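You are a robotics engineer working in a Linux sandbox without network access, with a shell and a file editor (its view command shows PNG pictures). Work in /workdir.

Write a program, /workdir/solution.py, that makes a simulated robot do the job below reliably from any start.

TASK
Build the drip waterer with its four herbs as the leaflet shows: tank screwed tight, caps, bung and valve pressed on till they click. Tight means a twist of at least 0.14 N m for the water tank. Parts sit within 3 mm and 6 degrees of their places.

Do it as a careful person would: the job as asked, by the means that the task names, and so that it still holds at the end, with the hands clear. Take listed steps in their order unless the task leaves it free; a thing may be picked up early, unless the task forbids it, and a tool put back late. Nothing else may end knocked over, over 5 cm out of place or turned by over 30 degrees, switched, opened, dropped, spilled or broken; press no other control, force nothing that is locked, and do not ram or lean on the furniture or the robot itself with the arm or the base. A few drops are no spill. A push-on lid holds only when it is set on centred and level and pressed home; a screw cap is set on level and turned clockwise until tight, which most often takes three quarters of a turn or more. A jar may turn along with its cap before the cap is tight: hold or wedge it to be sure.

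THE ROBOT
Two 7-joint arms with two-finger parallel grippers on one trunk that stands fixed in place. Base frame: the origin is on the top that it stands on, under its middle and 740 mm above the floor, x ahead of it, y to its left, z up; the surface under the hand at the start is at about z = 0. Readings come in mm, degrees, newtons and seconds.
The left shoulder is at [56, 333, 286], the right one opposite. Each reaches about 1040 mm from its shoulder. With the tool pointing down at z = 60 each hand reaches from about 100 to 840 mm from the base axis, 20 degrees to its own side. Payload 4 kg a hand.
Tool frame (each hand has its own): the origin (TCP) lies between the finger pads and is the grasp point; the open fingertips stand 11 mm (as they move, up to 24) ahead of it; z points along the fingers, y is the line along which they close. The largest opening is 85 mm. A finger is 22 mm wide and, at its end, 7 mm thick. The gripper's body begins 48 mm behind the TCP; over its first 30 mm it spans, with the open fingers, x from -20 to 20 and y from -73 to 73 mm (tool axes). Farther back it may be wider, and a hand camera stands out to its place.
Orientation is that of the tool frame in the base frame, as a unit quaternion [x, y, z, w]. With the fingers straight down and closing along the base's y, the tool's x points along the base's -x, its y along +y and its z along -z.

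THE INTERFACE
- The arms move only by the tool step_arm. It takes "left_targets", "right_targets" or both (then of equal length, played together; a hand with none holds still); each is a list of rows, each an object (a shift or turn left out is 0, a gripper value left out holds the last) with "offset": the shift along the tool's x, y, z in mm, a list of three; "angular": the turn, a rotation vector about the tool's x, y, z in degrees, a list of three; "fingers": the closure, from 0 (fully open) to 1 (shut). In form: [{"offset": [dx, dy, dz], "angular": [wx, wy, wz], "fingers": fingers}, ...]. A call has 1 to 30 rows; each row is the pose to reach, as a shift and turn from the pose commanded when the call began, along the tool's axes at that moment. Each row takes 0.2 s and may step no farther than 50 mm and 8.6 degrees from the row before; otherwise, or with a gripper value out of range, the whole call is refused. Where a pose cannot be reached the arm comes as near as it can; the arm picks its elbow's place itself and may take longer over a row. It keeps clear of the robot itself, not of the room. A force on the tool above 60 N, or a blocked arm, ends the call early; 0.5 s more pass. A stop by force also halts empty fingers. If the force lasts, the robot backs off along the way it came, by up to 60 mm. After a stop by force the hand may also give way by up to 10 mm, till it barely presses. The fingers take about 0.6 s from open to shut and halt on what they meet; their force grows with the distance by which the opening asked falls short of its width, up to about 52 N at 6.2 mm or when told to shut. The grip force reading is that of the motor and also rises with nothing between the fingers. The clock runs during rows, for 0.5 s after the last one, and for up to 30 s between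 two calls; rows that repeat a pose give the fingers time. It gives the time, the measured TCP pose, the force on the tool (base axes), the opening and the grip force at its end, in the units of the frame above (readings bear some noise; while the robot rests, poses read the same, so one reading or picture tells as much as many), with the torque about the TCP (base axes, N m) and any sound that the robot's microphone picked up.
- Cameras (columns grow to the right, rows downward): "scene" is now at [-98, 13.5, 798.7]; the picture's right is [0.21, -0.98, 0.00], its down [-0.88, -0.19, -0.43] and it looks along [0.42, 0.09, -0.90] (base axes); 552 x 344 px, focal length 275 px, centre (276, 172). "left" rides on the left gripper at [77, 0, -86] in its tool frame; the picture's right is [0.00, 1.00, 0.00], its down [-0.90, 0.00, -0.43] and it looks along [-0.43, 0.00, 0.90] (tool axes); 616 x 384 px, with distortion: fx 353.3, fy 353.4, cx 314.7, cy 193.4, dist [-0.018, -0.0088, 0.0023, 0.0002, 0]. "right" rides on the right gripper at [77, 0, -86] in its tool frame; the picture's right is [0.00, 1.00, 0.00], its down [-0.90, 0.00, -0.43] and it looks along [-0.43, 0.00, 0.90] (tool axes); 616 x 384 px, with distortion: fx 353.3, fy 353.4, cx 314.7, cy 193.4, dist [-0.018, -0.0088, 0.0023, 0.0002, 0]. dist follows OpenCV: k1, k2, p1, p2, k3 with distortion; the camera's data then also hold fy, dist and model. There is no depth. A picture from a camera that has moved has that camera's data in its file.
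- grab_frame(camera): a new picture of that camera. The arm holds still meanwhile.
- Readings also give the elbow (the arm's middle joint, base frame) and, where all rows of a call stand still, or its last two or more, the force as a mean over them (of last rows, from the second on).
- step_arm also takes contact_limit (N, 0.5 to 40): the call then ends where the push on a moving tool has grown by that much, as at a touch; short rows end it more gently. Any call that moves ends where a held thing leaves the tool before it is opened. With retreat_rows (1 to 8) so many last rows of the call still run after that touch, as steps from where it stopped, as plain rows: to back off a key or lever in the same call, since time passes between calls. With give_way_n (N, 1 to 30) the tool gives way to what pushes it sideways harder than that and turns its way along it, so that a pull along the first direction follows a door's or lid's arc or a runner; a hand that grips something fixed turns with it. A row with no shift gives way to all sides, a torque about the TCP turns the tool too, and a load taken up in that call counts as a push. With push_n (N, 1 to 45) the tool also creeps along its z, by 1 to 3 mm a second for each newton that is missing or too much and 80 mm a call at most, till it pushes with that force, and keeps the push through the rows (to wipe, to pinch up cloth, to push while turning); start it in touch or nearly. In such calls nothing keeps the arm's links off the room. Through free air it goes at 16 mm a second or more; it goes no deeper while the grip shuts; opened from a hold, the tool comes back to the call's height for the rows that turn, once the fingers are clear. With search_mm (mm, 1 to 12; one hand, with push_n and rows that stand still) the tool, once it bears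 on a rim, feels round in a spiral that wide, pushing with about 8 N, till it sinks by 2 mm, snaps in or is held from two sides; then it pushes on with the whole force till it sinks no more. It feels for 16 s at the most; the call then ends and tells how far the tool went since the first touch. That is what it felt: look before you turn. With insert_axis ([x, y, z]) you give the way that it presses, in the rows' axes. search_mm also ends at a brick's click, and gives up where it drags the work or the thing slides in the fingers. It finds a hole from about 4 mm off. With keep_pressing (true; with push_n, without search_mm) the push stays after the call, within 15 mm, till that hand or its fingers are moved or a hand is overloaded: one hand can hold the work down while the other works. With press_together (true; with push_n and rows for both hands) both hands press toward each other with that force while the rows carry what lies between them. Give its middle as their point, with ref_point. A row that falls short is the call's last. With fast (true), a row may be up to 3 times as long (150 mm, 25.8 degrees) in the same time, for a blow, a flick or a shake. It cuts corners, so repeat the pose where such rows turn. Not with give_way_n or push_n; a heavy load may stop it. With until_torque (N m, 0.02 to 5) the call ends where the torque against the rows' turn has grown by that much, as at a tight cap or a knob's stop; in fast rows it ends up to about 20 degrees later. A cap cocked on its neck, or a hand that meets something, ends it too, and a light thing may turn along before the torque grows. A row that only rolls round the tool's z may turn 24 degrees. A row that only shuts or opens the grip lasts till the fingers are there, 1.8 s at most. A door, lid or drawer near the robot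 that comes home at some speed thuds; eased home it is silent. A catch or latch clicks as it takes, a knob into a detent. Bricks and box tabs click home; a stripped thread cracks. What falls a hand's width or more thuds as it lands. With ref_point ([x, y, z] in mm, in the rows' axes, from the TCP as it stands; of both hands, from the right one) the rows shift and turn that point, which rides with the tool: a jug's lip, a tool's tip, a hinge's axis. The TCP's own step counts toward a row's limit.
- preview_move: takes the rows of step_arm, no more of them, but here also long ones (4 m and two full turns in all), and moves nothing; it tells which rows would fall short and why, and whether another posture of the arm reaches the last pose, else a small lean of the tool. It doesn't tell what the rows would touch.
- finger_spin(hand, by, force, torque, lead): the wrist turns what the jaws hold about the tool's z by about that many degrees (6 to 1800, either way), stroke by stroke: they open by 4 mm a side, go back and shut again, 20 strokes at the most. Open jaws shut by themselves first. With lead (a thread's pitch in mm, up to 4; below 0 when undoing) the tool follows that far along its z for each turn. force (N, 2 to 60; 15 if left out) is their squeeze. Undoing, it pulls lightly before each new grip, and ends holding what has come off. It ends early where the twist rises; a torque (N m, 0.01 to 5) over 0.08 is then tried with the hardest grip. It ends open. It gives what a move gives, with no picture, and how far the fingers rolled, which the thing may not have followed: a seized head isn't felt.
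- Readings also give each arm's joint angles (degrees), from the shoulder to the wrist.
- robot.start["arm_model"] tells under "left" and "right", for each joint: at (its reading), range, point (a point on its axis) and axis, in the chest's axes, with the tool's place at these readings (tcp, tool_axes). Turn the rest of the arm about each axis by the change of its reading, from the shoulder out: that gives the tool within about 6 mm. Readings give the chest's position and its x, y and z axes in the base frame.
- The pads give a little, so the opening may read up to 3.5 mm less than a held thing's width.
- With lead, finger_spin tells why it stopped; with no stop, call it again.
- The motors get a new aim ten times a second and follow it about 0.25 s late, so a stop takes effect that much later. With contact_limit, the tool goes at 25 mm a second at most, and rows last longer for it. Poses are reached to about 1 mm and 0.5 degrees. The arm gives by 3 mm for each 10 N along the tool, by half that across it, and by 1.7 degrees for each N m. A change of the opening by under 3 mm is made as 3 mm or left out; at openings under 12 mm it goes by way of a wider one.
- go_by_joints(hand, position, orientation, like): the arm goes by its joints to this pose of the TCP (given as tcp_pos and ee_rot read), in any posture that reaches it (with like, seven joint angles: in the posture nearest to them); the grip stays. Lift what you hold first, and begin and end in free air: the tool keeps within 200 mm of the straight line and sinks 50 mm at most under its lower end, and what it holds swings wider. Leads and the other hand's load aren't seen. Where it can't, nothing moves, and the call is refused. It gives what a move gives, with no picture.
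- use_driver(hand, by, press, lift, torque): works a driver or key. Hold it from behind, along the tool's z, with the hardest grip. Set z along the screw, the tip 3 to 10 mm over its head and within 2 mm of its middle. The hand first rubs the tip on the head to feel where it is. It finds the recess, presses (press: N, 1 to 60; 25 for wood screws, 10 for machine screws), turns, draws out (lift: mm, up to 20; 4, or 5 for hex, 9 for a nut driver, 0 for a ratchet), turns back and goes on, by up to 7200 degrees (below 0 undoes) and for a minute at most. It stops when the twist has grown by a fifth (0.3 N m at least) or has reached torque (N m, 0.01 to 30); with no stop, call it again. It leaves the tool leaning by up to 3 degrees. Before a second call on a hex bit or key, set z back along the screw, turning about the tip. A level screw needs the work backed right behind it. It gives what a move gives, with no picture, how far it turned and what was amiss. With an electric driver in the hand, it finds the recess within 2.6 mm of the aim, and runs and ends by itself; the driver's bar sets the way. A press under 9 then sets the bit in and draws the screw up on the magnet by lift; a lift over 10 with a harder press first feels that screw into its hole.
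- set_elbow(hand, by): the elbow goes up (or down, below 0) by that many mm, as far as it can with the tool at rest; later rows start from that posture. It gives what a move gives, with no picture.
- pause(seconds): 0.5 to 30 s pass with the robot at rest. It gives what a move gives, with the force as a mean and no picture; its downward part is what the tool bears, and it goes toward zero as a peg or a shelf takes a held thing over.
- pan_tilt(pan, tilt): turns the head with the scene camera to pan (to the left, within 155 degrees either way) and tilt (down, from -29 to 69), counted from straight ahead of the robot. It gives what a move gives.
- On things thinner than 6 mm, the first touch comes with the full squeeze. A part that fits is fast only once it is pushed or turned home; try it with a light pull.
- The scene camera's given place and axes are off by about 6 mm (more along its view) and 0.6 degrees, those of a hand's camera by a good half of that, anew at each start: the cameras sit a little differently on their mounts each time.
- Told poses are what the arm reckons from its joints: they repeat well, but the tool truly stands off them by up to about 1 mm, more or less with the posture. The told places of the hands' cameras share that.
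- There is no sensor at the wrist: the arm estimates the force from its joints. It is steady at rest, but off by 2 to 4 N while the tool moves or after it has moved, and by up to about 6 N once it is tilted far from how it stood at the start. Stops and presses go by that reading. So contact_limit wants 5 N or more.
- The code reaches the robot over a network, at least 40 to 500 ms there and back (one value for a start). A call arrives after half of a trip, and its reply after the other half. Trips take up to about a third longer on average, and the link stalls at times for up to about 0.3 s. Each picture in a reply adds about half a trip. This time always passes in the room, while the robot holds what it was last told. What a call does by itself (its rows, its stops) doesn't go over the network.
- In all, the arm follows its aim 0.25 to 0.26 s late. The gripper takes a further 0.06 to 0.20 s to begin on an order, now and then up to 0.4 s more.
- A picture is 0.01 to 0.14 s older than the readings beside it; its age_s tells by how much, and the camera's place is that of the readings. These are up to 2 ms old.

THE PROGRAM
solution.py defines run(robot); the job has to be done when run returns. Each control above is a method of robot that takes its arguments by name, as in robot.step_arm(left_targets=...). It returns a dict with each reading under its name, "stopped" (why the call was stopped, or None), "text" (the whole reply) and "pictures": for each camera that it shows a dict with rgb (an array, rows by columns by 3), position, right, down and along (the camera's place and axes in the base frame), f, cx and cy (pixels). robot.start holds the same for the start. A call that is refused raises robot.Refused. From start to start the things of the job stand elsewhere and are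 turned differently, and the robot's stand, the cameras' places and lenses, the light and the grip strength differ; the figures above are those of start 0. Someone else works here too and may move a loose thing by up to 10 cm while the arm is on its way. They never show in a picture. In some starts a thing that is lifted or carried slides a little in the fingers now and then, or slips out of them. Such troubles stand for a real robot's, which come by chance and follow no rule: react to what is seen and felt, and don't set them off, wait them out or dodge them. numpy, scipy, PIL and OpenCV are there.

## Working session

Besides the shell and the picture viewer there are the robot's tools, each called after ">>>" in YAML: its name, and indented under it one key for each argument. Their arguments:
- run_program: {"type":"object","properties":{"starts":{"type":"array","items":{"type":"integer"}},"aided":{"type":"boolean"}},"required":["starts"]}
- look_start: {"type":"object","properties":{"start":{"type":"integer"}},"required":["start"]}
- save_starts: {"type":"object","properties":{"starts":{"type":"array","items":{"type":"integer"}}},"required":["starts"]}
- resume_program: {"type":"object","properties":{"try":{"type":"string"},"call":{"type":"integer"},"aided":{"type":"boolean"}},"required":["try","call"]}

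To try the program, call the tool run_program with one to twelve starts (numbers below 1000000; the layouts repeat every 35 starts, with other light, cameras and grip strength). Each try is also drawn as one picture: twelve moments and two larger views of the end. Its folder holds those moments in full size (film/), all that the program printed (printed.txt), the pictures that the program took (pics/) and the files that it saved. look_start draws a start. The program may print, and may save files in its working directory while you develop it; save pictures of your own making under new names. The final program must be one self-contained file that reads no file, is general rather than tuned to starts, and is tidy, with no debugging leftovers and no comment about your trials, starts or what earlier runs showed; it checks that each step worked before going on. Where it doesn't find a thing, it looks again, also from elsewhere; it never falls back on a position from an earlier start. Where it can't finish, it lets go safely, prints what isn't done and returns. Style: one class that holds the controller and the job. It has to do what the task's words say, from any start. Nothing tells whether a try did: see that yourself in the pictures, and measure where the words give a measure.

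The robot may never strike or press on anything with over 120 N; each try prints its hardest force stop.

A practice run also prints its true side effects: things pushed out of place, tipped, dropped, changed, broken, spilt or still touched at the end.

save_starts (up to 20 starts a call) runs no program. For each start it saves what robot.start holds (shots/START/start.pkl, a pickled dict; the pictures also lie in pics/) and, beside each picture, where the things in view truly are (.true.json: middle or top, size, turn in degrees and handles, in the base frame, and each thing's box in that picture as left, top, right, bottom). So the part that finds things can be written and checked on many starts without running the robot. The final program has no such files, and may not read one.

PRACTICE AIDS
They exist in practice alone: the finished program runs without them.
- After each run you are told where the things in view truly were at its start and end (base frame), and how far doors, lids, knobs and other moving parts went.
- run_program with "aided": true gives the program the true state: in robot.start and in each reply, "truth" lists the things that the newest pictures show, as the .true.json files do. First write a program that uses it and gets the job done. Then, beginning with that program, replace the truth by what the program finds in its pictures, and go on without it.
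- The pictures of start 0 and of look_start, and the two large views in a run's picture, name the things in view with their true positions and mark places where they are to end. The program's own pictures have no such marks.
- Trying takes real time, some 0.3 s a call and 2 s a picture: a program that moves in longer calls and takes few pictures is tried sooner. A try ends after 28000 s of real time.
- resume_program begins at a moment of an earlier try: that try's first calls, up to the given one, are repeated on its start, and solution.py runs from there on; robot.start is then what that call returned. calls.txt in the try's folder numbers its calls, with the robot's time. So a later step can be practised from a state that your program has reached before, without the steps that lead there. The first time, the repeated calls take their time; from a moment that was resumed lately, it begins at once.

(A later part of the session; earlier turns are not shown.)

```bash
cd /workdir; cat src/c_see.py
```

```text
# ---------------------------------------------------------------------------- pictures

CHANNELS = {"light": (0.33, 0.34, 0.33), "black": (-0.5, -0.4, -0.1), "white": (0, 0, 1), "clear": (-1, 0, 1),
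            "red": (1, -1, 0), "clay": (1.5, -1.5, 0), "yellow": (0, 1, -1), "blue": (-1, 0, 1),
            "green": (-1, 1, 0), "metal": (0, 0, 0)}


def project(view, points):
    """Pixels of the points; those behind or far beside the camera land outside the picture."""
    local = apply(inverse(view.camera), points)
    x, y = np.clip(local[:, :2] / np.maximum(local[:, 2:], 5.0), -2, 2).T
    k1, k2, p1, p2 = view.distortion[:4]
    r2 = x * x + y * y
    gain = 1 + k1 * r2 + k2 * r2 * r2
    return np.c_[x * gain + 2 * p1 * x * y + p2 * (r2 + 2 * x * x),
                 y * gain + 2 * p2 * x * y + p1 * (r2 + 2 * y * y)] * view.focal + view.centre


def ground(view, pixels, z):
    """Where the pixels' rays meet the level z."""
    flat = (np.array(pixels, float).reshape(-1, 1, 2) - view.centre) / view.focal
    flat = cv2.undistortPoints(flat, np.eye(3), view.distortion)[:, 0]
    rays = np.c_[flat, np.ones(len(flat))] @ view.camera[:3, :3].T
    eye = view.camera[:3, 3]
    return eye + rays * (z - eye[2]) / np.minimum(rays[:, 2:], -0.05)


def framed(view, pixels, border=4):
    return np.all((pixels > border) & (pixels < np.array(view.rgb.shape[1::-1]) - 1 - border), axis=1)


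def sample(image, pixels):
    pixels = pixels.astype(np.float32)
    return cv2.remap(image, pixels[..., 0], pixels[..., 1], cv2.INTER_LINEAR, borderMode=cv2.BORDER_REPLICATE)


def outline(view, kind, pose, solids):
    """Points (in its own frame) on a thing's visible edges, their outward directions and colour channels."""
    form, eye = SHAPES[kind], view.camera[:3, 3]
    hulls, edges = [], []
    for piece in form.pieces:
        if apply(inverse(view.camera) @ pose, piece.points)[:, 2].min() < 15:
            continue
        pixels = project(view, apply(pose, piece.points))
        order = cv2.convexHull(pixels.astype(np.float32), returnPoints=False)[::-1, 0]
        hulls.append(pixels[order])
        if piece.colour in CHANNELS:
            edges.append((piece.points[order], piece.points[np.roll(order, -1)], piece.colour, len(hulls) - 1))
    for edge in form.rims:
        if angle(pose[:3, :3] @ edge.normal, eye - apply(pose, edge.start)[0]) < 68:
            edges.append((edge.start, edge.end, edge.colour, -1))
    if not edges:
        return np.zeros((3, 0, 3))
    start, end = (np.vstack([edge[k] for edge in edges]) for k in (0, 1))
    channels = np.vstack([np.tile(CHANNELS[edge[2]], (len(edge[0]), 1)) for edge in edges])
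    owner = np.concatenate([np.full(len(edge[0]), edge[3]) for edge in edges])
    lengths = np.linalg.norm(project(view, apply(pose, end)) - project(view, apply(pose, start)), axis=1)
    counts = np.clip(np.diff(np.r_[0, np.cumsum(lengths / 3).round()]), 0, 24).astype(int)
    index = np.repeat(np.arange(len(counts)), counts)
    share = (np.concatenate([np.arange(n) for n in counts]) + 0.5) / counts[index]
    points = start[index] + share[:, None] * (end - start)[index]
    placed = apply(pose, points)
    pixels = project(view, placed)
    along = unit(project(view, apply(pose, points + 0.01 * (end - start)[index])) - pixels)
    keep = framed(view, pixels) & ~hidden(eye, placed, solids, pad=1.5)
    for number, hull in enumerate(hulls):
        sides = unit(np.roll(hull, -1, 0) - hull)
        depth = (pixels[:, None] - hull)[..., 0] * sides[:, 1] - (pixels[:, None] - hull)[..., 1] * sides[:, 0]
        keep &= (depth.min(1) < -1.5) | np.isin(owner[index], (number, -1))
    on_rim = keep & (owner[index] < 0)
    keep[on_rim] = ~hidden(eye, placed[on_rim] + unit(eye - placed[on_rim]), gather([(pose, p) for p in form.pieces]))
    return points[keep], np.c_[-along[:, 1], along[:, 0]][keep], channels[index][keep]


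def edge_offsets(view, pixels, outward, channels, reach):
    """How far out along each direction the picture's edge lies, and how clear it is.

    An edge is a drop in the colour channel; with a channel of zeros, any change.
    """
    steps = np.arange(-np.ceil(reach) - 1, np.ceil(reach) + 1.1, 0.5)
    values = sample(view.logs, pixels[:, None] + steps[:, None] * outward[:, None])
    change = values[:, :-4] - values[:, 4:]
    drop = np.where(channels.any(1)[:, None], (change * channels[:, None]).sum(2), np.linalg.norm(change, axis=2))
    best = np.argmax(np.minimum(drop, 0.3 * drop + 0.2) * np.exp(-0.5 * (steps[2:-2] / reach) ** 2), axis=1)
    offsets, across = steps[2:-2][best], np.linspace(-2, 2, 9)
    for _ in range(2):
        colours = sample(view.rgb, pixels[:, None] + (offsets[:, None] + across)[..., None] * outward[:, None])
        change = colours[:, :1] - colours[:, -1:]
        inside = ((colours - colours[:, -1:]) * change).sum(2) / ((change ** 2).sum(2) + 1e-6)
        offsets = offsets + np.clip(0.5 * np.clip(inside, 0, 1).sum(1) - 2.25, -0.8, 0.8)
    return offsets, np.clip(drop[np.arange(len(best)), best] / 0.1 - 0.5, 0, 1)


def align(view, solids, kind, pose, spread, frame=None, reach=3.0):
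    """Fits a thing's pose to the edges in a picture.

    spread: how far the pose may be off, along and about the axes of frame (by default level
    axes at the thing's middle); reach: how many mm to look for the edges.  The result's
    support is the share of the visible outline that the picture confirms.
    """
    if frame is None:
        frame = shift(*middle(kind, pose))
    spread, change, local = np.array(spread, float), np.zeros(6), inverse(frame) @ pose
    free = np.flatnonzero(spread)
    reach = max(2.5, reach * view.focal[0] / np.linalg.norm(frame[:3, 3] - view.camera[:3, 3]))
    for span in np.r_[np.geomspace(reach, 2, 2 + int(np.log2(reach))), 1.5]:
        points, outward, channels = outline(view, kind, frame @ twist(change) @ local, solids)
        if not len(points):
            return Record(pose=pose, change=change, count=0, support=0.0)
        pixels, *moved = (project(view, apply(frame @ twist(change + nudge) @ local, points))
                          for nudge in np.r_[np.zeros((1, 6)), 0.01 * np.eye(6)[free]])
        slopes = ((moved - pixels) * outward).sum(2).T / 0.01
        errors, clear = edge_offsets(view, pixels, outward, channels, span)
        left = errors
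        for scale in np.array([4, 2, 1, 1]) * max(0.6, span / 5):
            weights = clear / (1 + (left / scale) ** 2) * min(1, 50 / len(errors)) / 0.4 ** 2
            normal = slopes.T @ (slopes * weights[:, None]) + np.diag(spread[free] ** -2)
            step = np.linalg.solve(normal, slopes.T @ (errors * weights) - change[free] / spread[free] ** 2)
            left = errors - slopes @ step
        change[free] += step
    return Record(pose=frame @ twist(change) @ local, change=change, count=len(left),
                  support=((np.abs(left) < 1.2) & (clear > 0.4)).sum() / max(len(left), 12))


def middle(kind, pose):
    return apply(pose, SHAPES[kind].points.max(0)[None] * UP / 2)[0]


def resting(kind, tilt, heading, x, y, level=0.0):
    """The pose of a thing that lies with its middle over (x, y)."""
    pose = turn(z=heading) @ turn(y=tilt)
    pose[:3, 3] = (np.array([x, y, 0.0]) - middle(kind, pose)) * [1, 1, 0]
    return shift(z=level - apply(pose, SHAPES[kind].points)[:, 2].min()) @ pose


def open_pixels(view, solids, bench=None):
    """Which pixels look at the bench top with no solid between; with the bench's pose, at this kit's bay."""
    rows, columns = view.rgb.shape[:2]
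    spots = ground(view, grid(range(2, rows, 4), range(2, columns, 4))[:, ::-1], 2.0)
    free = ~hidden(view.camera[:3, 3], spots, solids, pad=2.0)
    if bench is not None:
        spots = apply(inverse(bench), spots)[:, :2]
        free &= np.all((spots > BAY[0] - 10) & (spots < BAY[1] + 10), 1)
    return cv2.resize(cv2.erode(np.uint8(free).reshape(rows // 4, -1), np.ones((3, 3))), (columns, rows)) > 0


def from_above(view, image, xs, ys, z):
    """An image laid on the level z; what the picture doesn't show is 0."""
    pixels = project(view, grid(xs, ys, [z]))
    return sample(image, pixels.reshape(len(xs), len(ys), 2)) * framed(view, pixels, 1).reshape(len(xs), len(ys))


def evidence(view, valid):
    """For each colour, how much every pixel speaks for it (1) or against it (-1); 0 where it isn't valid."""
    warmth, tint = np.moveaxis(view.logs @ np.float32([[0.55, 0.83], [0.28, -1.38], [-0.83, 0.55]]), 2, 0)
    light = view.logs[..., 1]
    wood = valid & (warmth > 0.27) & (np.abs(tint) < 0.14)
    if wood.sum() > 2000:
        tint = tint - np.median(tint[wood])
    wood = (wood & (np.abs(tint) < 0.08)).astype(np.float32)

    def nearby(values, usual):
        for size, weight in ((161, 0.002), (35, 0.03)):
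            usual = (cv2.blur(values * wood, (size, size)) + weight * usual) / (cv2.blur(wood, (size, size)) + weight)
        return usual

    shade, pale = nearby(light, np.median(light)) - light, 1 - warmth / nearby(warmth, 0.5)
    plain = (0.17 - np.abs(tint)) / 0.05
    maps = {"red": [(tint - 0.42) / 0.15], "clay": [(tint - 0.1) / 0.06, (0.55 - tint) / 0.1],
            "yellow": [(-tint - 0.2) / 0.1, (warmth - 0.6) / 0.15], "blue": [(-warmth - 0.17) / 0.12],
            "green": [(-tint - 0.16) / 0.08, (0.6 - warmth) / 0.1, (warmth + 0.55) / 0.1],
            "black": [(shade + 0.6 * pale - 0.55) / 0.2, (shade - 0.1) / 0.15, plain + 1],
            "plate": [(pale - 0.55) / 0.15, plain], "white": [(pale - 0.4) / 0.15, plain, (0.75 - shade) / 0.2],
            "clear": [(pale - 0.3) / 0.25, plain], "paper": [(pale - 0.5) / 0.15], "hole": [(shade - 0.45) / 0.25]}
    maps = {colour: np.clip(np.min(parts, axis=0), -1, 1) * valid for colour, parts in maps.items()}
    clutter = np.max([maps[colour] for colour in maps if colour != "hole"] + [np.float32(0.3) * ~valid], axis=0)
    return {**maps, "soil": np.maximum(maps["black"], maps["green"]), "clutter": clutter, "valid": np.float32(valid)}


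def stencils(view, kind, pose, origin, scale, size):
    """The thing's picture, as one mask for each of its colours."""
    pieces = [piece for piece in SHAPES[kind].pieces if piece.colour]
    colours = list({piece.colour: 0 for piece in pieces})
    labels = np.zeros((size, size), np.uint8)
    for piece in sorted(pieces, key=lambda piece: -np.linalg.norm((pose @ piece.frame - view.camera)[:3, 3])):
        pixels = (project(view, apply(pose, piece.points)) - origin) * scale
        hull = cv2.convexHull((16 * (pixels - 0.5 * unit(pixels - pixels.mean(0)))).astype(np.int32))
        cv2.fillConvexPoly(labels, hull, colours.index(piece.colour) + 1, shift=4)
    return {colour: (labels == number + 1).astype(np.float32) for number, colour in enumerate(colours)}


def match(view, maps, kind, poses, slack, size=64):
    """Slides a thing from the poses over the bench, by up to slack, to where its colours fit best."""
    centre = middle(kind, poses[0])
    scale = size * apply(inverse(view.camera), centre[None])[0, 2] / (2.6 * SHAPES[kind].size * view.focal[0])
    margin = int(size * slack / (2.6 * SHAPES[kind].size)) + 1
    pixel = project(view, centre[None])[0]
    origin = pixel - size / 2 / scale
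    warp = np.c_[scale * np.eye(2), margin - scale * origin]
    colours = {piece.colour for piece in SHAPES[kind].pieces if piece.colour} | {"valid", "clutter"}
    crops = {colour: cv2.warpAffine(maps[colour], warp, (size + 2 * margin,) * 2) for colour in colours}
    best = None
    for pose in poses:
        masks = stencils(view, kind, pose, origin, scale, size)
        whole = sum(masks.values())
        ring = cv2.dilate(whole, np.ones((11, 11))) - cv2.dilate(whole, np.ones((5, 5)))
        masks["clutter"] = -ring * whole.sum() / (ring.sum() + 1)
        scores = sum(cv2.matchTemplate(crops[colour], mask, cv2.TM_CCORR) for colour, mask in masks.items())
        row, column = np.unravel_index(np.argmax(scores), scores.shape)
        score = scores[row, column]
        if best is None or score > best.area * scale ** 2:
            move = ground(view, pixel + np.array([column - margin, row - margin]) / scale, centre[2])[0] - centre
            shown = (crops["valid"][row:row + size, column:column + size] * whole).sum() / (whole.sum() + 1)
            best = Record(kind=kind, pose=shift(*move) @ pose, area=score / scale ** 2,
                          quality=score / (whole.sum() + 1), shown=shown)
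    return best


def recognise(view, maps, kind, x, y, slack, level=0.0):
    """The best of all the ways in which a thing can lie near (x, y)."""
    form, found = SHAPES[kind], []
    for tilt in form.rests:
        span = 360 if tilt % 180 else 90 if form.square else 1
        poses = [resting(kind, tilt, heading, x, y, level) for heading in range(0, span, 15)]
        pose = match(view, maps, kind, poses, slack).pose
        around = shift(*middle(kind, pose))
        poses = [around @ turn(z=by) @ inverse(around) @ pose for by in (range(-9, 10, 3) if span > 1 else [0])]
        found.append(match(view, maps, kind, poses, 0.2 * form.size))
    return max(found, key=lambda each: each.area * (1.04 if each is found[0] else 1))


def blobs(view, maps, kind, colour):
    """Places on the bench where the picture has a patch of the colour, of about a thing's size."""
    form = SHAPES[kind]
    mask = cv2.morphologyEx((maps[colour] > 0).astype(np.uint8), cv2.MORPH_OPEN, np.ones((2, 2)))
    _, _, stats, centres = cv2.connectedComponentsWithStats(mask)
    places = ground(view, centres, middle(kind, resting(kind, form.rests[0], 0, 0, 0))[2])
    areas = stats[:, 4] * (apply(inverse(view.camera), places)[:, 2] / view.focal[0] / form.size) ** 2
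    return [places[k] for k in np.argsort(-areas) if k and 0.13 < areas[k] < 5]


def erase(view, maps, kind, pose):
    """Takes the pixels that a thing explains out of the evidence."""
    covered = np.zeros(view.rgb.shape[:2], np.uint8)
    for piece in SHAPES[kind].pieces:
        cv2.fillConvexPoly(covered, cv2.convexHull(project(view, apply(pose, piece.points)).astype(np.int32)), 1)
    covered = cv2.dilate(covered, np.ones((3, 3))) > 0
    for image in maps.values():
        image[covered] = 0


def sightings(view, maps, hints):
    """The parts that a picture shows, at patches of their colours or near (kind, place) hints."""
    taken = []
    for seeds in (hints, []):
        seeds = seeds + [(kind, place) for kind, form in SHAPES.items() if form.count
                         for colour in {piece.colour: 0 for piece in form.pieces}
                         for place in blobs(view, maps, kind, colour)]
        readings = [recognise(view, maps, kind, *place[:2], 0.7 * SHAPES[kind].size) for kind, place in seeds]
        for reading in sorted(readings, key=lambda each: -each.area * abs(each.quality)):
            found = match(view, maps, reading.kind, [reading.pose], 0)
            if found.shown > 0.6 and found.quality > 0.45:
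                taken.append(found)
                erase(view, maps, found.kind, found.pose)
    return taken


def same_turn(thing, pose):
    """Of the poses that look the same for a standing thing, the one nearest to its last."""
    if abs(pose[2, 2]) < 0.9 or thing.pose[2, 2] * pose[2, 2] < 0.9:
        return pose
    spin = untwist(inverse(pose) @ thing.pose)[5]
    return pose @ turn(z=90 * np.round(spin / 90) if SHAPES[thing.kind].square else spin)


def hollow(view, solids, at, radius):
    """How much darker a hole at this pose is than the face round it; 0 if it doesn't show."""
    inner, outer = (apply(at, circle(size, 0, 12)) for size in (0.5 * radius, radius + 2.2))
    if hidden(view.camera[:3, 3], outer, solids).any() or not framed(view, project(view, outer)).all():
        return 0.0
    return np.subtract(*(np.median(sample(view.logs[..., 1], project(view, ring)[None])) for ring in (outer, inner)))
```

```bash
cd /workdir; cat src/d_arm.py src/e_look.py
```

```text
class Builder:
    """The controller of both arms, and the job."""

    def __init__(self, robot):
        self.robot = robot
        self.readings = dict(robot.start)
        self.arms = {hand: self.arm_model(hand) for hand in HANDS}
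        self.things = []
        self.held = None
        self.heard = ""
        self.random = np.random.default_rng(0)

    # ------------------------------------------------------------------- kinematics

    def arm_model(self, hand):
        model, chest = self.readings["arm_model"][hand], np.array(self.readings["chest position"]) * UP
        axes, tool = unit(np.array(model["axis"], float)), shift(*np.add(model["tcp"], chest))
        tool[:3, :3] = Rotation.from_matrix(np.transpose(model["tool_axes"])).as_matrix()
        arm = Record(hand=hand, at=np.array(model["at"]), axes=axes, points=np.add(model["point"], chest), tool=tool,
                     limits=np.array(model["range"], float), cross=np.array([np.cross(np.eye(3), a) for a in axes]),
                     mount=None, trust=0.0, parked=False)
        arm.limits[1, 0] = -55
        straight, points, axes = (value[0] for value in self.forward(arm, np.zeros((1, 7))))
        arm.straight, arm.signs = straight[:3, :3], np.sign(axes[range(7), [2, 1, 2, 1, 2, 1, 2]])
        arm.shoulder = np.r_[points[0, :2], points[1, 2]]
        arm.lengths = np.diff([points[1, 2], points[3, 2], points[5, 2], straight[2, 3]])
        arm.column = [lathe([(0, 48), (230, 48)], at=shift(*points[0, :2])),
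                      lathe([(200, 70), (340, 70)], at=shift(*points[0, :2]))]
        return arm

    @staticmethod
    def forward(arm, joints):
        """Tool poses, and the joints' points and axes, for rows of joint angles."""
        angles = np.radians(joints - arm.at)[:, :, None, None]
        turns = np.eye(3) + np.sin(angles) * arm.cross + (1 - np.cos(angles)) * (arm.cross @ arm.cross)
        pose, points, axes = np.tile(np.eye(4), (len(joints), 1, 1)), [], []
        for k in range(7):
            points.append(pose[:, :3, :3] @ arm.points[k] + pose[:, :3, 3])
            axes.append(pose[:, :3, :3] @ arm.axes[k])
            pose[:, :3, :3] = pose[:, :3, :3] @ turns[:, k]
            pose[:, :3, 3] = points[k] - pose[:, :3, :3] @ arm.points[k]
        return pose @ arm.tool, np.stack(points, 1), np.stack(axes, 1)

    def follow(self, arm, joints, tools, rounds=5):
        """Moves the joints by the least amount to the tool poses; also tells which get there."""
        for _ in range(rounds):
            now, points, axes = self.forward(arm, joints)
            spin = tools[:, :3, :3] @ now[:, :3, :3].transpose(0, 2, 1)
            error = np.c_[(tools - now)[:, :3, 3] / 1000, (spin - spin.transpose(0, 2, 1))[:, [2, 0, 1], [1, 2, 0]] / 2]
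            slopes = np.concatenate([np.cross(axes, now[:, None, :3, 3] - points) / 1000, axes], 2)
            square = slopes.transpose(0, 2, 1) @ slopes + 1e-5 * np.eye(6)
            step = np.degrees(slopes @ np.linalg.solve(square, error[..., None]))[..., 0]
            joints = joints + step * np.minimum(1, 20 / (np.abs(step).max(1, keepdims=True) + 1e-9))
        spare = np.minimum(joints - arm.limits[:, 0], arm.limits[:, 1] - joints)
        return joints, (np.abs(error).max(1) < 1e-3) & np.all(spare > [6, 4, 6, 2.5, 6, 4, 6], 1) & (joints[:, 3] > 16)

    def postures(self, arm, tools):
        """Joint angles that reach the tool poses, with the elbow swung to many places, and each one's pose."""
        upper, fore, hand = arm.lengths
        reach = tools[:, :3, 3] - hand * tools[:, :3, 2] - arm.shoulder
        bends = ((reach ** 2).sum(1) - upper ** 2 - fore ** 2) / (2 * upper * fore)
        pairs = grid(np.flatnonzero((bends > -0.85) & (bends < 0.97)), np.arange(-90, 91, 18))
        index, swing = pairs[:, 0], np.radians(pairs[:, 1:])
        bend, out = np.arccos(bends[index, None]), unit(reach[index])
        high = unit(UP - out * out[:, 2:])
        high = np.cos(swing) * high + np.sin(swing) * np.cross(out, high)
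        lift = np.arctan2(fore * np.sin(bend), upper + fore * np.cos(bend))
        frames = [np.stack([np.sin(a) * out - np.cos(a) * high, np.cross(high, out),
                            np.cos(a) * out + np.sin(a) * high], 2) for a in (lift, lift - bend)]
        wrist = frames[1].transpose(0, 2, 1) @ tools[index, :3, :3] @ arm.straight.T
        seeds = np.vstack([np.c_[a, bend, b] for a in zyz(frames[0]) for b in zyz(wrist)])
        index = np.tile(index, 4)
        joints, good = self.follow(arm, (np.degrees(seeds) * arm.signs + 180) % 360 - 180, tools[index], 4)
        return joints[good], index[good]

    # --------------------------------------------------------------------- readings

    def joints(self, arm):
        return np.array(self.readings[arm.hand + "_joint angles"], float)

    def tool(self, arm):
        pose = shift(*self.readings[arm.hand + "_tcp_pos"])
        pose[:3, :3] = Rotation.from_quat(self.readings[arm.hand + "_ee_rot"]).as_matrix()
        return pose

    def opening(self, arm):
        return float(np.clip(self.readings[arm.hand + "_opening"], 0, 85))

    def other(self, arm):
        return self.arms[HANDS[arm.hand == HANDS[0]]]

    # ------------------------------------------------------------------- free space

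    def links(self, arm):
        """The upper arm and forearm as they stand now."""
        points = self.forward(arm, self.joints(arm)[None])[1][0]
        pieces = []
        for start, end, radius in ((points[1], points[3], 68), (points[3], points[5], 62)):
            at = shift(*start) @ turn(*angle(UP, end - start) * unit(np.cross(UP, end - start)))
            pieces.append(lathe([(-50, radius), (np.linalg.norm(end - start) + 50, radius)], at=at, sides=8))
        return pieces

    def solids(self, arm=None, without=(), seeing=False, parked=True):
        """What is in an arm's way, or in the way of a camera."""
        placed = [(thing.pose, piece) for thing in self.things
                  if not any(thing is skipped for skipped in without) and thing.state != ("unseen" if seeing else "held")
                  for piece in SHAPES[thing.kind].pieces]
        placed += [(np.eye(4), piece) for piece in (MAST if seeing else MAST + HEAD_ROOM)]
        for each in self.arms.values():
            placed += [(np.eye(4), piece) for piece in each.column]
            if seeing or (parked and each is not arm):
                placed += [(np.eye(4), piece) for piece in self.links(each)]
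                body = HAND_BODY[:1] if each is arm else HAND_BODY
                placed += [(self.tool(each), piece) for piece in body + fingers(self.opening(each))]
        return gather(placed)

    @staticmethod
    def hand_balls(opening, cargo=None):
        """Balls that fill the hand and what it carries, a (kind, pose in the tool) pair."""
        centres, radii = balls(fingers(opening) + HAND_BODY)
        if cargo is None:
            return centres, radii
        inner, sizes = balls(SHAPES[cargo[0]].pieces)
        return np.vstack([centres, apply(cargo[1], inner)]), np.r_[radii, sizes]

    @staticmethod
    def hand_gaps(tools, hand, solids):
        """Room between the hand, at each tool pose, and each of the solids near it."""
        centres, radii = hand
        size = (np.linalg.norm(centres + 110 * UP, axis=1) + radii).max()
        near = (gaps(apply(tools, -110 * UP[None]), np.array([size]), solids) < 40).any(0)
        near[0] = True
        return gaps(apply(tools, centres), radii, Record(**{key: part[near] for key, part in vars(solids).items()}))

    def arm_gaps(self, arm, joints, solids):
        """The least room between the links and the solids, or between the hand and its own upper arm."""
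        tools, points, _ = self.forward(arm, joints)
        shoulder, elbow, wrist = points[:, 1, None], points[:, 3, None], points[:, 5, None]
        upper = shoulder + np.array([0.45, 0.65, 0.85, 1])[:, None] * (elbow - shoulder)
        fore = elbow + np.array([0.2, 0.4, 0.6, 0.8, 1])[:, None] * (wrist - elbow)
        room = gaps(np.concatenate([upper, fore], 1), np.array([55, 55, 68, 74, 66, 52, 50, 58, 64.0]), solids).min(1)
        hand = apply(tools, np.array([[0, 0, -10], [0, 0, -80], [55, 0, -120], [0, 0, -190.0]]))
        own = np.linalg.norm(hand[:, :, None] - upper[:, None], axis=3).min((1, 2)) - 125
        return np.minimum(room, own)

    def options(self, arm, starts, ends, hands, solids, near=0.5):
        """Postures for straight moves from the start poses to the end poses, with their costs in seconds.

        hands: the hand's balls on the way and at the end.
        """
        steps = [(starts, hands[0], 8.0), (0.6 * starts + 0.4 * ends, hands[0], near),
                 (0.25 * starts + 0.75 * ends, hands[0], near), (ends, hands[0], near), (ends, hands[1], near)]
        alive, cost = np.arange(len(starts)), np.zeros(len(starts))
        for tools, hand, least in steps[::-1]:
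            if len(alive):
                room = self.hand_gaps(tools[alive], hand, solids)
                cost[alive] += 2 * np.exp(-np.maximum(room[:, 1:], 0) / 6).sum(1)
                alive = alive[room.min(1) > least]
        first, index = self.postures(arm, starts[alive])
        index = alive[index]
        last, good = self.follow(arm, first, ends[index], 4)
        first, last, index = first[good], last[good], index[good]
        if not len(index):
            return None
        room = np.minimum(self.arm_gaps(arm, first, solids), self.arm_gaps(arm, last, solids))
        spare = np.minimum(*(np.minimum(q - arm.limits[:, 0], arm.limits[:, 1] - q) for q in (first, last)))
        cost = (cost[index] + 20 * np.exp(-room / 25) + (8 * np.exp(-spare / [12, 6, 12, 3, 12, 6, 12])).sum(1)
                + 12 * np.exp(-np.minimum(np.abs(first[:, 5]), np.abs(last[:, 5])) / 10)
                + np.abs(last - first).max(1) / 8)
        good = room > 12
        return Record(joints=first[good], index=index[good], cost=cost[good]) if good.any() else None

    @staticmethod
    def duration(a, b):
        return cdist(np.atleast_2d(a), np.atleast_2d(b), "chebyshev") / 20

    def route(self, arm, goal):
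        """Joint angles to pass on a free way from here to the goal, or None."""
        solids = self.solids(arm)
        cargo = (self.held.thing.kind, self.held.grip) if self.held and self.held.arm is arm else None
        hand = self.hand_balls(self.opening(arm), cargo)

        def room(joints):
            tools = self.forward(arm, joints)[0]
            free = np.minimum(self.hand_gaps(tools, hand, solids).min(1), self.arm_gaps(arm, joints, solids))
            return np.minimum(free, tools[:, 0, 3] - self.one("bench").pose[0, 3] - BAY[0, 0]) if cargo else free

        def passable(a, b):
            tcp = self.forward(arm, np.linspace(a, b, 9))[0][:, :3, 3]
            length = max(np.linalg.norm(np.diff(tcp, axis=0), axis=1).sum(), 4 * np.abs(b - a).max())
            joints = np.linspace(a, b, 3 + int(length / 14))
            from_ends = np.abs(joints[:, None] - ends).max(2)
            needed = np.minimum(16, (at_ends - 1 + 0.7 * from_ends).min(1))
            return all(np.all(room(joints[k::3]) > needed[k::3]) for k in (1, 0, 2))

        ends = np.array([self.joints(arm), goal])
        at_ends, tools, nodes, raised = room(ends), self.forward(arm, ends)[0], [ends], ends
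        for height in (50, 110, 180, 260):
            raised, good = self.follow(arm, raised, shift(z=height) @ tools, 6)
            nodes.append(raised[good])
        nodes, verdicts = np.vstack(nodes), {}
        for scatter in (0, 15, 25, 40, 60):
            if scatter:
                share = self.random.random((60, 1))
                extra = ends[0] + share * (ends[1] - ends[0]) + self.random.normal(0, scatter, (60, 7))
                extra = np.clip(extra, arm.limits[:, 0] + 10, arm.limits[:, 1] - 10)
                nodes = np.vstack([nodes, extra[room(extra) > 30][:20]])
            times = self.duration(nodes, nodes) + cdist(nodes, nodes) / 200 + 1
            for (a, b), verdict in verdicts.items():
                times[a, b] = times[b, a] = times[a, b] * verdict
            for _ in range(40):
                before = dijkstra(times, indices=0, return_predecessors=True)[1]
                if before[1] < 0:
                    break
                path = [1]
                while path[0]:
                    path.insert(0, before[path[0]])
                for a, b in zip(path, path[1:]):
                    if (a, b) not in verdicts:
                        verdicts[a, b] = passable(nodes[a], nodes[b])
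                    if not verdicts[a, b]:
                        times[a, b] = times[b, a] = 0
                        break
                else:
                    return nodes[path[1:]]
        return None

    # ----------------------------------------------------------------------- motion

    def command(self, name, **arguments):
        """Calls the robot, keeps the readings and notices when a held part has gone."""
        reply = getattr(self.robot, name)(**arguments)
        self.readings.update(reply)
        self.heard += reply.get("heard") or ""
        if self.held:
            arm, thing = self.held.arm, self.held.thing
            thing.pose = self.tool(arm) @ self.held.grip
            if self.opening(arm) < self.held.width - 3.4:
                self.forget(thing)
                self.held = None
                raise RuntimeError(f"the {thing.kind} slipped out of the fingers")
        return reply

    def glide(self, arm, *goals, pace=30.0, opening=None, **limits):
        """Moves the tool straight to each pose in turn, by up to pace mm a row."""
        moves = [np.zeros(6)]
        for goal in goals:
            move = untwist(inverse(self.tool(arm)) @ goal)
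            way = move - moves[-1]
            count = int(max(np.linalg.norm(way[:3]) / pace, np.linalg.norm(way[3:]) / 6)) + 1
            moves += list(np.linspace(moves[-1], move, count + 1)[1:])
        grip = {} if opening is None else {"fingers": float(np.clip(1 - opening / 85, 0, 1))}
        rows = [{"offset": list(move[:3]), "angular": list(move[3:]), **grip} for move in moves[1:]]
        return self.command("step_arm", **{arm.hand + "_targets": rows}, **limits)

    def set_fingers(self, arm, opening):
        rows = [{"fingers": float(np.clip(1 - opening / 85, 0, 1))}] * 2
        return self.command("step_arm", **{arm.hand + "_targets": rows})

    def swing(self, arm, goal, splits=3):
        """Moves straight in the joints, in pieces if the tool's path bends far."""
        start = self.joints(arm)
        tools = self.forward(arm, np.linspace(start, goal, 11))[0]
        tcp = tools[:, :3, 3]
        bulge = np.linalg.norm(tcp - np.linspace(tcp[0], tcp[-1], 11), axis=1).max()
        if not splits or (bulge < 150 and tcp[:, 2].min() > tcp[[0, -1], 2].min() - 35):
            try:
                reply = self.command("go_by_joints", hand=arm.hand, position=list(tcp[-1]), like=list(goal),
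                                     orientation=list(Rotation.from_matrix(tools[-1, :3, :3]).as_quat()))
            except self.robot.Refused as refusal:
                if not splits:
                    raise RuntimeError(f"a move was refused: {refusal}") from refusal
            else:
                if reply["stopped"] or np.abs(self.joints(arm) - goal).max() > 12:
                    raise RuntimeError(f"a move fell short: {reply['stopped']}")
                return
        self.swing(arm, (start + goal) / 2, splits - 1)
        self.swing(arm, goal, splits - 1)

    def travel(self, arm, choices):
        """Goes to the cheapest of the postures that has a free way to it; tells which, or None."""
        goals, costs = choices.joints, choices.cost.copy()
        for _ in range(4):
            best = np.argmin(costs)
            if np.isinf(costs[best]):
                break
            way = self.route(arm, goals[best])
            if way is not None:
                for joints in way:
                    self.swing(arm, joints)
                return best
            costs[np.abs(goals - goals[best]).max(1) < 35] = np.inf
        return None

    def park(self, arm):
        """Folds the arm up high, over its own side of the bench."""
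        outward = np.sign(arm.shoulder[1])
        tools = np.array([shift(*arm.shoulder) @ turn(z=outward * bearing) @ shift(out, 0, 230) @ pointing(yaw, tilt)
                          for bearing in (-8, 10, 30, 60) for out in (230, 300)
                          for yaw, tilt in ((0, 30), (180, -30), (90, 0), (-90, 0))])
        hand = self.hand_balls(85)
        found = self.options(arm, tools, tools, (hand, hand), self.solids(arm), near=25)
        points = self.forward(arm, found.joints)[1]
        inward = -outward * (points[:, 3, 1] + tools[found.index, 1, 3] - 2 * arm.shoulder[1])
        found.cost += inward / 40 + self.duration(self.joints(arm), found.joints)[0]
        arm.parked = self.travel(arm, found) is not None

    def handover(self, arm):
        """What it costs to work with this arm next."""
        return 12 * (not self.other(arm).parked)

    def engage(self, arm):
        """Makes an arm the working one, with the other parked."""
        if not self.other(arm).parked:
            self.park(self.other(arm))
        arm.parked = False

    # ---------------------------------------------------------------------- looking

    def one(self, kind):
        found = [thing for thing in self.things if thing.kind == kind]
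        return min(found, key=lambda thing: thing.state == "loose", default=None)

    def add(self, kind, pose, state):
        self.things.append(Record(kind=kind, pose=pose, state=state, parent=None, range=1000.0, quality=1.0))
        return self.things[-1]

    def forget(self, *gone):
        self.things = [thing for thing in self.things if not any(thing is each for each in gone)]

    def picture(self, arm=None):
        """A new picture from a hand's camera, or else from the head's."""
        name = arm.hand if arm else "scene"
        shot = self.robot.grab_frame(camera=name)["pictures"][name]
        camera = shift(*shot["position"])
        camera[:3, :3] = Rotation.from_matrix(np.c_[shot["right"], shot["down"], shot["along"]]).as_matrix()
        rgb = cv2.GaussianBlur(shot["rgb"].astype(np.float32), (0, 0), 0.6)
        view = Record(arm=arm, camera=camera, rgb=rgb, logs=np.log(rgb + 8),
                      focal=np.array([shot["f"], shot.get("fy", shot["f"])]), centre=np.array([shot["cx"], shot["cy"]]),
                      distortion=np.array(shot.get("dist", np.zeros(5)), float))
        if arm:
            self.calibrate(view)
        return view

    def calibrate(self, view):
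        """Corrects a hand camera's place by where the open fingers show in its pictures."""
        arm, tool = view.arm, self.tool(view.arm)
        if arm.mount is None:
            arm.mount = inverse(tool) @ view.camera
        if arm.trust < 0.93 and self.opening(arm) > 84.5:
            fit = align(view, gather([(np.eye(4), MAST[0])]), "open hand", tool, [3, 3, 3, 0, 0, 0.3], tool, reach=7)
            if fit.support > max(0.6, arm.trust):
                arm.mount, arm.trust = inverse(fit.pose) @ view.camera, fit.support
        view.camera = tool @ arm.mount

    def find_bench(self):
        """Finds the bench's far right corner, where the wood ends against the walls."""
        pitch, depth = 5, 800
        xs, ys = np.arange(-450, 1100, pitch), np.arange(-1500, 600, pitch)
        close = (np.abs(xs - 200) < 250)[:, None] & (np.abs(ys) < 420)
        wood = np.zeros((len(xs), len(ys)))
        pan = self.readings["head pan, tilt"][0]
        for aim in (pan - 35, pan):
            self.command("pan_tilt", pan=aim, tilt=62)
            view = self.picture()
            shown = from_above(view, open_pixels(view, self.solids(seeing=True)).astype(np.float32), xs, ys, 0) > 0.9
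            warmth = from_above(view, view.logs[..., 0] - view.logs[..., 1], xs, ys, 0)
            usual = np.percentile(warmth[shown & close], 60) if (shown & close).any() else 0.3
            wood += shown * np.clip(warmth - usual + 0.055, -0.04, 0.04)
        total = np.cumsum(np.cumsum(wood[:, ::-1], 1)[:, ::-1], 0)
        inside = total[depth // pitch:] - total[:-depth // pitch]
        row, column = np.unravel_index(np.argmax(inside), inside.shape)
        self.add("bench", shift(xs[row] + depth, ys[column]), "fixed")

    def viewpoints(self, arm, target, distances, avoid, parked):
        """Postures in which the arm's camera shows the target well."""
        cameras = np.array([shift(*target) @ turn(z=bearing) @ turn(y=lean) @ shift(z=distance) @ turn(z=yaw - bearing)
                            @ turn(x=172) for distance in distances for lean in (0, 20, 38)
                            for bearing in (range(0, 360, 60) if lean else [0]) for yaw in range(0, 360, 45)])
        tools, rays = cameras @ inverse(CAMERA), cameras[:, :3, 3] - target
        blocking = self.solids(arm, self.of_state("unseen") + [self.one("base")], parked=parked)
        sight = gaps(target + np.linspace(0.2, 1, 14)[:, None] * rays[:, None], np.zeros(14), blocking).min(1)
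        keep = (tools[:, 2, 2] < -0.5) & (tools[:, 0, 3] > -40) & (sight > min(8, sight.max() - 1))
        tools, rays, hand = tools[keep], rays[keep], self.hand_balls(85)
        found = self.options(arm, tools, tools, (hand, hand), self.solids(arm, parked=parked), near=15)
        if found:
            extra = angle(rays, UP) / 8 + np.maximum(0, 130 - tools[:, 2, 3]) / 4
            for tool in avoid:
                extra += np.maximum(0, 100 - angle(tools[:, :3, 1], tool[:3, 1])) / 4
            found.cost += extra[found.index] + self.duration(self.joints(arm), found.joints)[0]
        return found

    def look_at(self, target, distances, arm=None, avoid=()):
        """Takes a picture of a point with the arm that does it best, not from the tool poses to avoid."""
        target = np.array(target, float)
        arms = [arm]
        if arm is None:
            costs = [(self.viewpoints(each, target, distances, avoid, False), each) for each in self.arms.values()]
            costs = [(found.cost.min() + self.handover(each), each) for found, each in costs if found]
            arms = [each for _, each in sorted(costs, key=lambda pair: pair[0])]
        for each in arms:
            self.engage(each)
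            found = self.viewpoints(each, target, distances, avoid, True)
            if found and self.travel(each, found) is not None:
                return self.picture(each)
        return None

    def sweep(self, cells, centre, distances, radius=190):
        """Yields pictures until every cell of the bench top has been in one, or can't be seen."""
        while len(cells):
            crowd = (cdist(cells, cells) < radius).sum(1)
            target = cells[np.argmax(crowd - np.linalg.norm(cells - centre, axis=1) / 12)]
            view = self.look_at(target, distances)
            done = np.linalg.norm(cells - target, axis=1) < 45
            if view:
                eye, solids = view.camera[:3, 3], self.solids(view.arm, self.of_state("loose"), seeing=True)
                done |= (framed(view, project(view, cells), 30) & ~hidden(eye, cells + 20 * UP, solids, pad=12)
                         & (angle(eye - cells, UP) < 45))
                yield view
            cells = cells[~done]

    def of_state(self, *states):
        return [thing for thing in self.things if thing.state in states]

    def bay_cells(self, pitch=40):
        """Points all over the free bench top between the right wall and the neighbouring kit."""
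        cells = grid(*(np.arange(low + pitch / 2, high, pitch) for low, high in BAY.T), [0.0])
        cells = apply(self.one("bench").pose, cells)
        solids = self.solids(without=self.of_state("unseen", "loose"), parked=False)
        return cells[gaps(cells[:, None] + 22 * UP, np.zeros(1), solids).min(1) > 15]
```

```bash
cd /workdir; cat src/f_find.py src/g_handle.py
```

```text
    # ---------------------------------------------------------------------- finding

    def update(self, thing, pose):
        """Gives a thing a new pose; what sits on it goes along."""
        for child in self.things:
            if child.parent is thing:
                self.update(child, pose @ inverse(thing.pose) @ child.pose)
        thing.pose = pose

    def fit(self, view, thing, spread, frame=None, reach=3.0):
        return align(view, self.solids(view.arm, [thing], seeing=True), thing.kind, thing.pose, spread, frame, reach)

    def colours(self, view, past):
        """The evidence in a picture, where it shows this kit's bay past the given things."""
        solids = self.solids(view.arm, past, seeing=True)
        return evidence(view, open_pixels(view, solids, self.one("bench").pose))

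    def find_fixture(self, kind, guess, distances, slack, swivel, past):
        """Finds a large thing within slack mm and swivel degrees of a guessed pose, looking past known things."""
        best, tools = None, []
        for _ in range(3):
            view = self.look_at(guess[:3, 3], distances, avoid=tools)
            if view:
                tools.append(self.tool(view.arm))
                maps, pose = self.colours(view, past), guess
                for room, turns in ((slack, range(-swivel, swivel + 1, 3)), (15, np.arange(-2, 2.1, 0.5))):
                    found = match(view, maps, kind, [pose @ turn(z=by) for by in turns], room, size=160)
                    pose = found.pose
                found.view = view
                best = found if best is None or found.quality > best.quality else best
                if found.quality > 0.5 and found.shown > 0.8:
                    break
        if best is None or best.quality < 0.25:
            raise RuntimeError(f"the {kind} wasn't found")
        return best

    def find_base(self, centre):
        """Sweeps the bench outward from a point till the base shows, and gives its pose but for quarter turns."""
        for view in self.sweep(self.bay_cells(), centre, (520, 600)):
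            maps = self.colours(view, self.of_state("loose"))
            for place in blobs(view, maps, "base", "plate")[:2]:
                found = recognise(view, maps, "base", *place[:2], 70)
                if found.shown > 0.7 and found.quality > 0.5:
                    return found.pose
        raise RuntimeError("the base wasn't found")

    def measure_base(self):
        """Measures the base from close by, and tells its sides apart by the drain hole."""
        base, tools, holes = self.one("base"), [], np.zeros(4)
        for _ in range(4):
            view = self.look_at(base.pose[:3, 3] + 25 * UP, (280, 340), avoid=tools)
            if view:
                tools.append(self.tool(view.arm))
                fit = self.fit(view, base, [8, 8, 0, 0, 0, 3], reach=12)
                if fit.support > 0.45:
                    base.pose, solids = fit.pose, self.solids(view.arm, [base], seeing=True)
                    turns = [base.pose @ turn(z=by) for by in (0, 90, 180, 270)]
                    holes += [hollow(view, solids, pose @ DRAIN @ shift(z=28.5), 5.9) for pose in turns]
                    if np.diff(np.sort(holes))[-1] > 0.25:
                        base.pose = turns[np.argmax(holes)]
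                        return
        raise RuntimeError("the base's drain wasn't found")

    def find_rack(self, guess):
        """Finds the rack, and with it the post that stands in it."""
        found = self.find_fixture("rack", guess, (400, 480), 110, 9, [self.one("rack")])
        rack = self.one("rack") or self.add("rack", found.pose, "fixed")
        self.update(rack, found.pose)
        if not self.one("post"):
            self.add("post", rack.pose @ POST_IN_RACK, "loose").parent = rack
        self.update(rack, self.fit(found.view, rack, [3, 3, 0, 0, 0, 1], reach=4).pose)

    def spot(self, view):
        """Brings the list of loose parts up to date with a picture; the closer and fuller view counts."""
        known = [thing for thing in self.of_state("loose") if SHAPES[thing.kind].count]
        maps, eye = self.colours(view, known), view.camera[:3, 3]
        known = [thing for thing in known if framed(view, project(view, middle(thing.kind, thing.pose)[None]), 0)[0]]
        for thing in known:
            thing.shown = match(view, maps, thing.kind, [thing.pose], 0).shown
        for found in sightings(view, maps, [(thing.kind, middle(thing.kind, thing.pose)) for thing in known]):
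            body = gather([(found.pose, piece) for piece in SHAPES[found.kind].pieces])
            there = [thing for thing in self.of_state("loose") if SHAPES[thing.kind].count
                     and gaps(middle(thing.kind, thing.pose)[None, None], np.zeros(1), body).min() < 8]
            distance = np.linalg.norm(middle(found.kind, found.pose) - eye) / found.shown ** 3
            for thing in there:
                thing.shown = 0
            if all(distance / found.quality < 1.2 * thing.range / thing.quality for thing in there):
                same = next((thing for thing in there if thing.kind == found.kind), None)
                same = same or self.add(found.kind, found.pose, "loose")
                same.pose, same.range, same.quality = same_turn(same, found.pose), distance, found.quality
                self.forget(*(thing for thing in there if thing is not same))
        self.forget(*(thing for thing in known if thing.shown > 0.8
                      and np.linalg.norm(thing.pose[:3, 3] - eye) < max(330, 0.9 * thing.range)))

    def loose(self, kind):
        return [thing for thing in self.of_state("loose") if thing.kind == kind]

    def search(self, kind, centre):
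        """Sweeps the bench outward from a point till a part of this kind shows."""
        for distances in ((380, 460), (280, 340)):
            for view in self.sweep(self.bay_cells(), centre, distances):
                self.spot(view)
                if self.loose(kind):
                    return
        raise RuntimeError(f"no {kind} was found")

    def survey(self):
        """Finds the bench, what stands on it and all parts, keeping above whatever isn't seen yet."""
        self.find_bench()
        bench = self.one("bench")
        tall, low = (self.add(kind, bench.pose, "unseen") for kind in ("tall things", "low things"))
        for arm in self.arms.values():
            self.glide(arm, shift(z=max(0, 370 - self.tool(arm)[2, 3])) @ self.tool(arm), opening=85)
        leaflet = self.find_fixture("leaflet", bench.pose @ LEAFLET_ON_BENCH, (540, 620), 110, 9, []).pose
        self.add("leaflet", leaflet, "fixed")
        self.forget(tall)
        self.find_rack(bench.pose @ RACK_ON_BENCH)
        low.pose = shift(z=-80) @ bench.pose
        self.add("base", self.find_base(leaflet[:3, 3] - [240, 30, 0]), "fixed")
        self.measure_base()
        for view in self.sweep(self.bay_cells(), self.one("base").pose[:3, 3], (430, 520)):
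            self.spot(view)
        self.forget(low)

    def confirm(self, view, thing):
        """Measures a loose part from close by; tells whether it is still there."""
        self.spot(view)
        if not any(thing is each for each in self.things):
            return False
        round_ = not SHAPES[thing.kind].square and abs(thing.pose[2, 2]) > 0.9
        fit = self.fit(view, thing, [1.5, 1.5, 0, 0, 0, 0.3] if thing.parent else [3, 3, 0, 0, 0, 4 * (not round_)],
                       reach=4)
        if fit.support > 0.3:
            thing.pose = fit.pose
        elif thing.parent:
            self.find_rack(thing.parent.pose)
        else:
            self.forget(thing)
        return fit.support > 0.3

    # --------------------------------------------------------------------- handling

    def descents(self, arm, width, ends, rise, solids):
        """Postures for coming down to any of the tool poses round a part, with the opening to use."""
        found = None
        for opening, extra in ((width + 15, 0), (width + 7, 6)):
            hands = self.hand_balls(opening), self.hand_balls(width)
            more = self.options(arm, shift(z=rise) @ ends, ends, hands, solids)
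            if more:
                more.cost, more.opening = more.cost + extra, np.full(len(more.cost), opening)
                found = join([found, more])
            if found and found.cost.min() < 6:
                break
        return found

    def plan(self, arm, kind, pose, goal, solids, seated):
        """Ways for an arm to pick a part up such that it can then set it down at the goal."""
        form, leans, ways = SHAPES[kind], [], []
        for lean in [0] if seated and kind == "tank" else range(-165, 181, 15):
            froms, tos = spun(kind, pose, lean), spun(kind, goal, lean)
            if len(froms) and len(tos):
                tilt = max(angle((poses[0] @ pointing(0, lean))[:3, 2], -UP) for poses in (froms, tos))
                if tilt < angle(pose[:3, 2], goal[:3, 2]) + 47:
                    leans.append((tilt / 3, lean, froms, tos))
        for grasp in form.grasps[:1 if seated else None]:
            for cost, lean, froms, tos in sorted(leans, key=lambda each: each[0]):
                if any(way.cost.min() < cost + 8 for way in ways):
                    break
                floors = [above_bench(froms[0]), (UP, form.reach) if seated else above_bench(tos[0])]
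                grip, share = hold(kind, grasp, lean, floors)
                picks = share > 0.3 and self.descents(arm, grasp[2], froms @ grip, HOVER, solids)
                places = picks and self.descents(arm, grasp[2], tos @ grip, 45, solids)
                if places:
                    onward = (self.duration(picks.joints, places.joints) + places.cost).min(1)
                    picks.cost += cost + onward + 25 * (1 - share)
                    picks.spins, picks.grips = inverse(pose) @ froms[picks.index], np.tile(grip, (len(onward), 1, 1))
                    picks.widths = np.full(len(onward), grasp[2])
                    ways.append(picks)
            if ways:
                break
        return join(ways)

    def reach(self, arm, ways):
        if not ways:
            return None
        ways.cost += self.duration(self.joints(arm), ways.joints)[0]
        return self.travel(arm, ways)

    def pick(self, arm, thing, goal, seated):
        """Looks at a part from close by and lifts it; tells whether it is then in the hand."""
        self.engage(arm)
        ways = self.plan(arm, thing.kind, thing.pose, goal, self.solids(arm, [thing]), seated)
        best = self.reach(arm, ways)
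        if best is None:
            raise RuntimeError(f"no way to the {thing.kind}")
        width = ways.widths[best]
        if self.opening(arm) < width + 25:
            self.set_fingers(arm, 85)
        hover, view = self.tool(arm), self.picture(arm)
        if not self.confirm(view, thing):
            return False
        end = thing.pose @ ways.spins[best] @ ways.grips[best]
        off = untwist(inverse(hover) @ shift(z=HOVER) @ end)
        room = self.hand_gaps(end[None], self.hand_balls(ways.opening[best]), self.solids(arm, [thing]))
        if np.linalg.norm(off[:3]) > 20 or np.linalg.norm(off[3:]) > 12 or room.min() < -0.5:
            return False
        self.glide(arm, shift(z=HOVER - 10) @ end, shift(z=HOVER - 20) @ end, opening=ways.opening[best])
        if not self.glide(arm, end, pace=15, contact_limit=8)["stopped"] or self.tool(arm)[2, 3] < end[2, 3] + 1.5:
            self.set_fingers(arm, width - SHAPES[thing.kind].squeeze)
            if abs(self.opening(arm) - width + 0.5) < 2.2:
                rest = untwist(inverse(self.tool(arm)) @ end) * [1, 0, 1, 0, 1, 0]
                self.held = Record(arm=arm, thing=thing, width=width, grip=twist(rest) @ inverse(ways.grips[best]))
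                thing.state, thing.parent = "held", None
            else:
                self.set_fingers(arm, ways.opening[best])
        self.glide(arm, shift(z=HOVER) @ end, pace=15)
        return bool(self.held)

    def carry(self, goal, rise):
        """Brings the held part to rise above the goal; tells its turn there and how far to open."""
        arm, thing, grip = self.held.arm, self.held.thing, self.held.grip
        poses = spun(thing.kind, goal, np.degrees(np.arctan2(grip[2, 0], -grip[2, 2])))
        ways = self.descents(arm, self.held.width, poses @ inverse(grip), rise, self.solids(arm))
        best = self.reach(arm, ways)
        if best is None:
            raise RuntimeError(f"no way for the {thing.kind} to its place")
        return inverse(goal) @ poses[ways.index[best]], ways.opening[best]

    def fit_held(self, view, grip, spread):
        """Fits the held part, starting from a pose in the tool."""
        tool, thing = self.tool(self.held.arm), self.held.thing
        thing.pose = tool @ grip
        return self.fit(view, thing, spread, tool @ shift(z=fingertip(self.held.width) - 12))

    def measure_held(self, view):
        """Measures how the part lies in the fingers; it counts as slid only if that fits clearly better."""
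        held, tool = self.held, self.tool(self.held.arm)
        stayed = self.fit_held(view, held.grip, [0.8, 0.8, 0.5, 0.3, 1, 0.3])
        slid = max((self.fit_held(view, shift(x, 0, z) @ held.grip, [3, 0.8, 3, 0.3, 2.5, 0.3])
                    for x, z in ((0, 0), (0, 4), (0, 8), (0, -4), (4, 0), (-4, 0), (8, 0), (-8, 0))),
                   key=lambda fit: fit.support)
        best = slid if slid.support > stayed.support + 0.15 else stayed
        if best.support > 0.35:
            held.grip = inverse(tool) @ best.pose
        held.thing.pose = tool @ held.grip

    def let_go(self, opening, state, rise):
        arm, thing = self.held.arm, self.held.thing
        self.held, thing.state = None, state
        self.set_fingers(arm, opening)
        self.glide(arm, shift(z=rise) @ self.tool(arm), pace=12)

    def put_down(self, goal):
        """Sets the held part on the bench."""
        arm = self.held.arm
        spin, opening = self.carry(goal, 45)
        self.measure_held(self.picture(arm))
        end = goal @ spin @ inverse(self.held.grip)
        self.glide(arm, shift(z=10) @ end, shift(z=-1) @ end, pace=10, contact_limit=5)
        self.held.thing.pose = goal
        self.let_go(opening, "loose", HOVER)
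```

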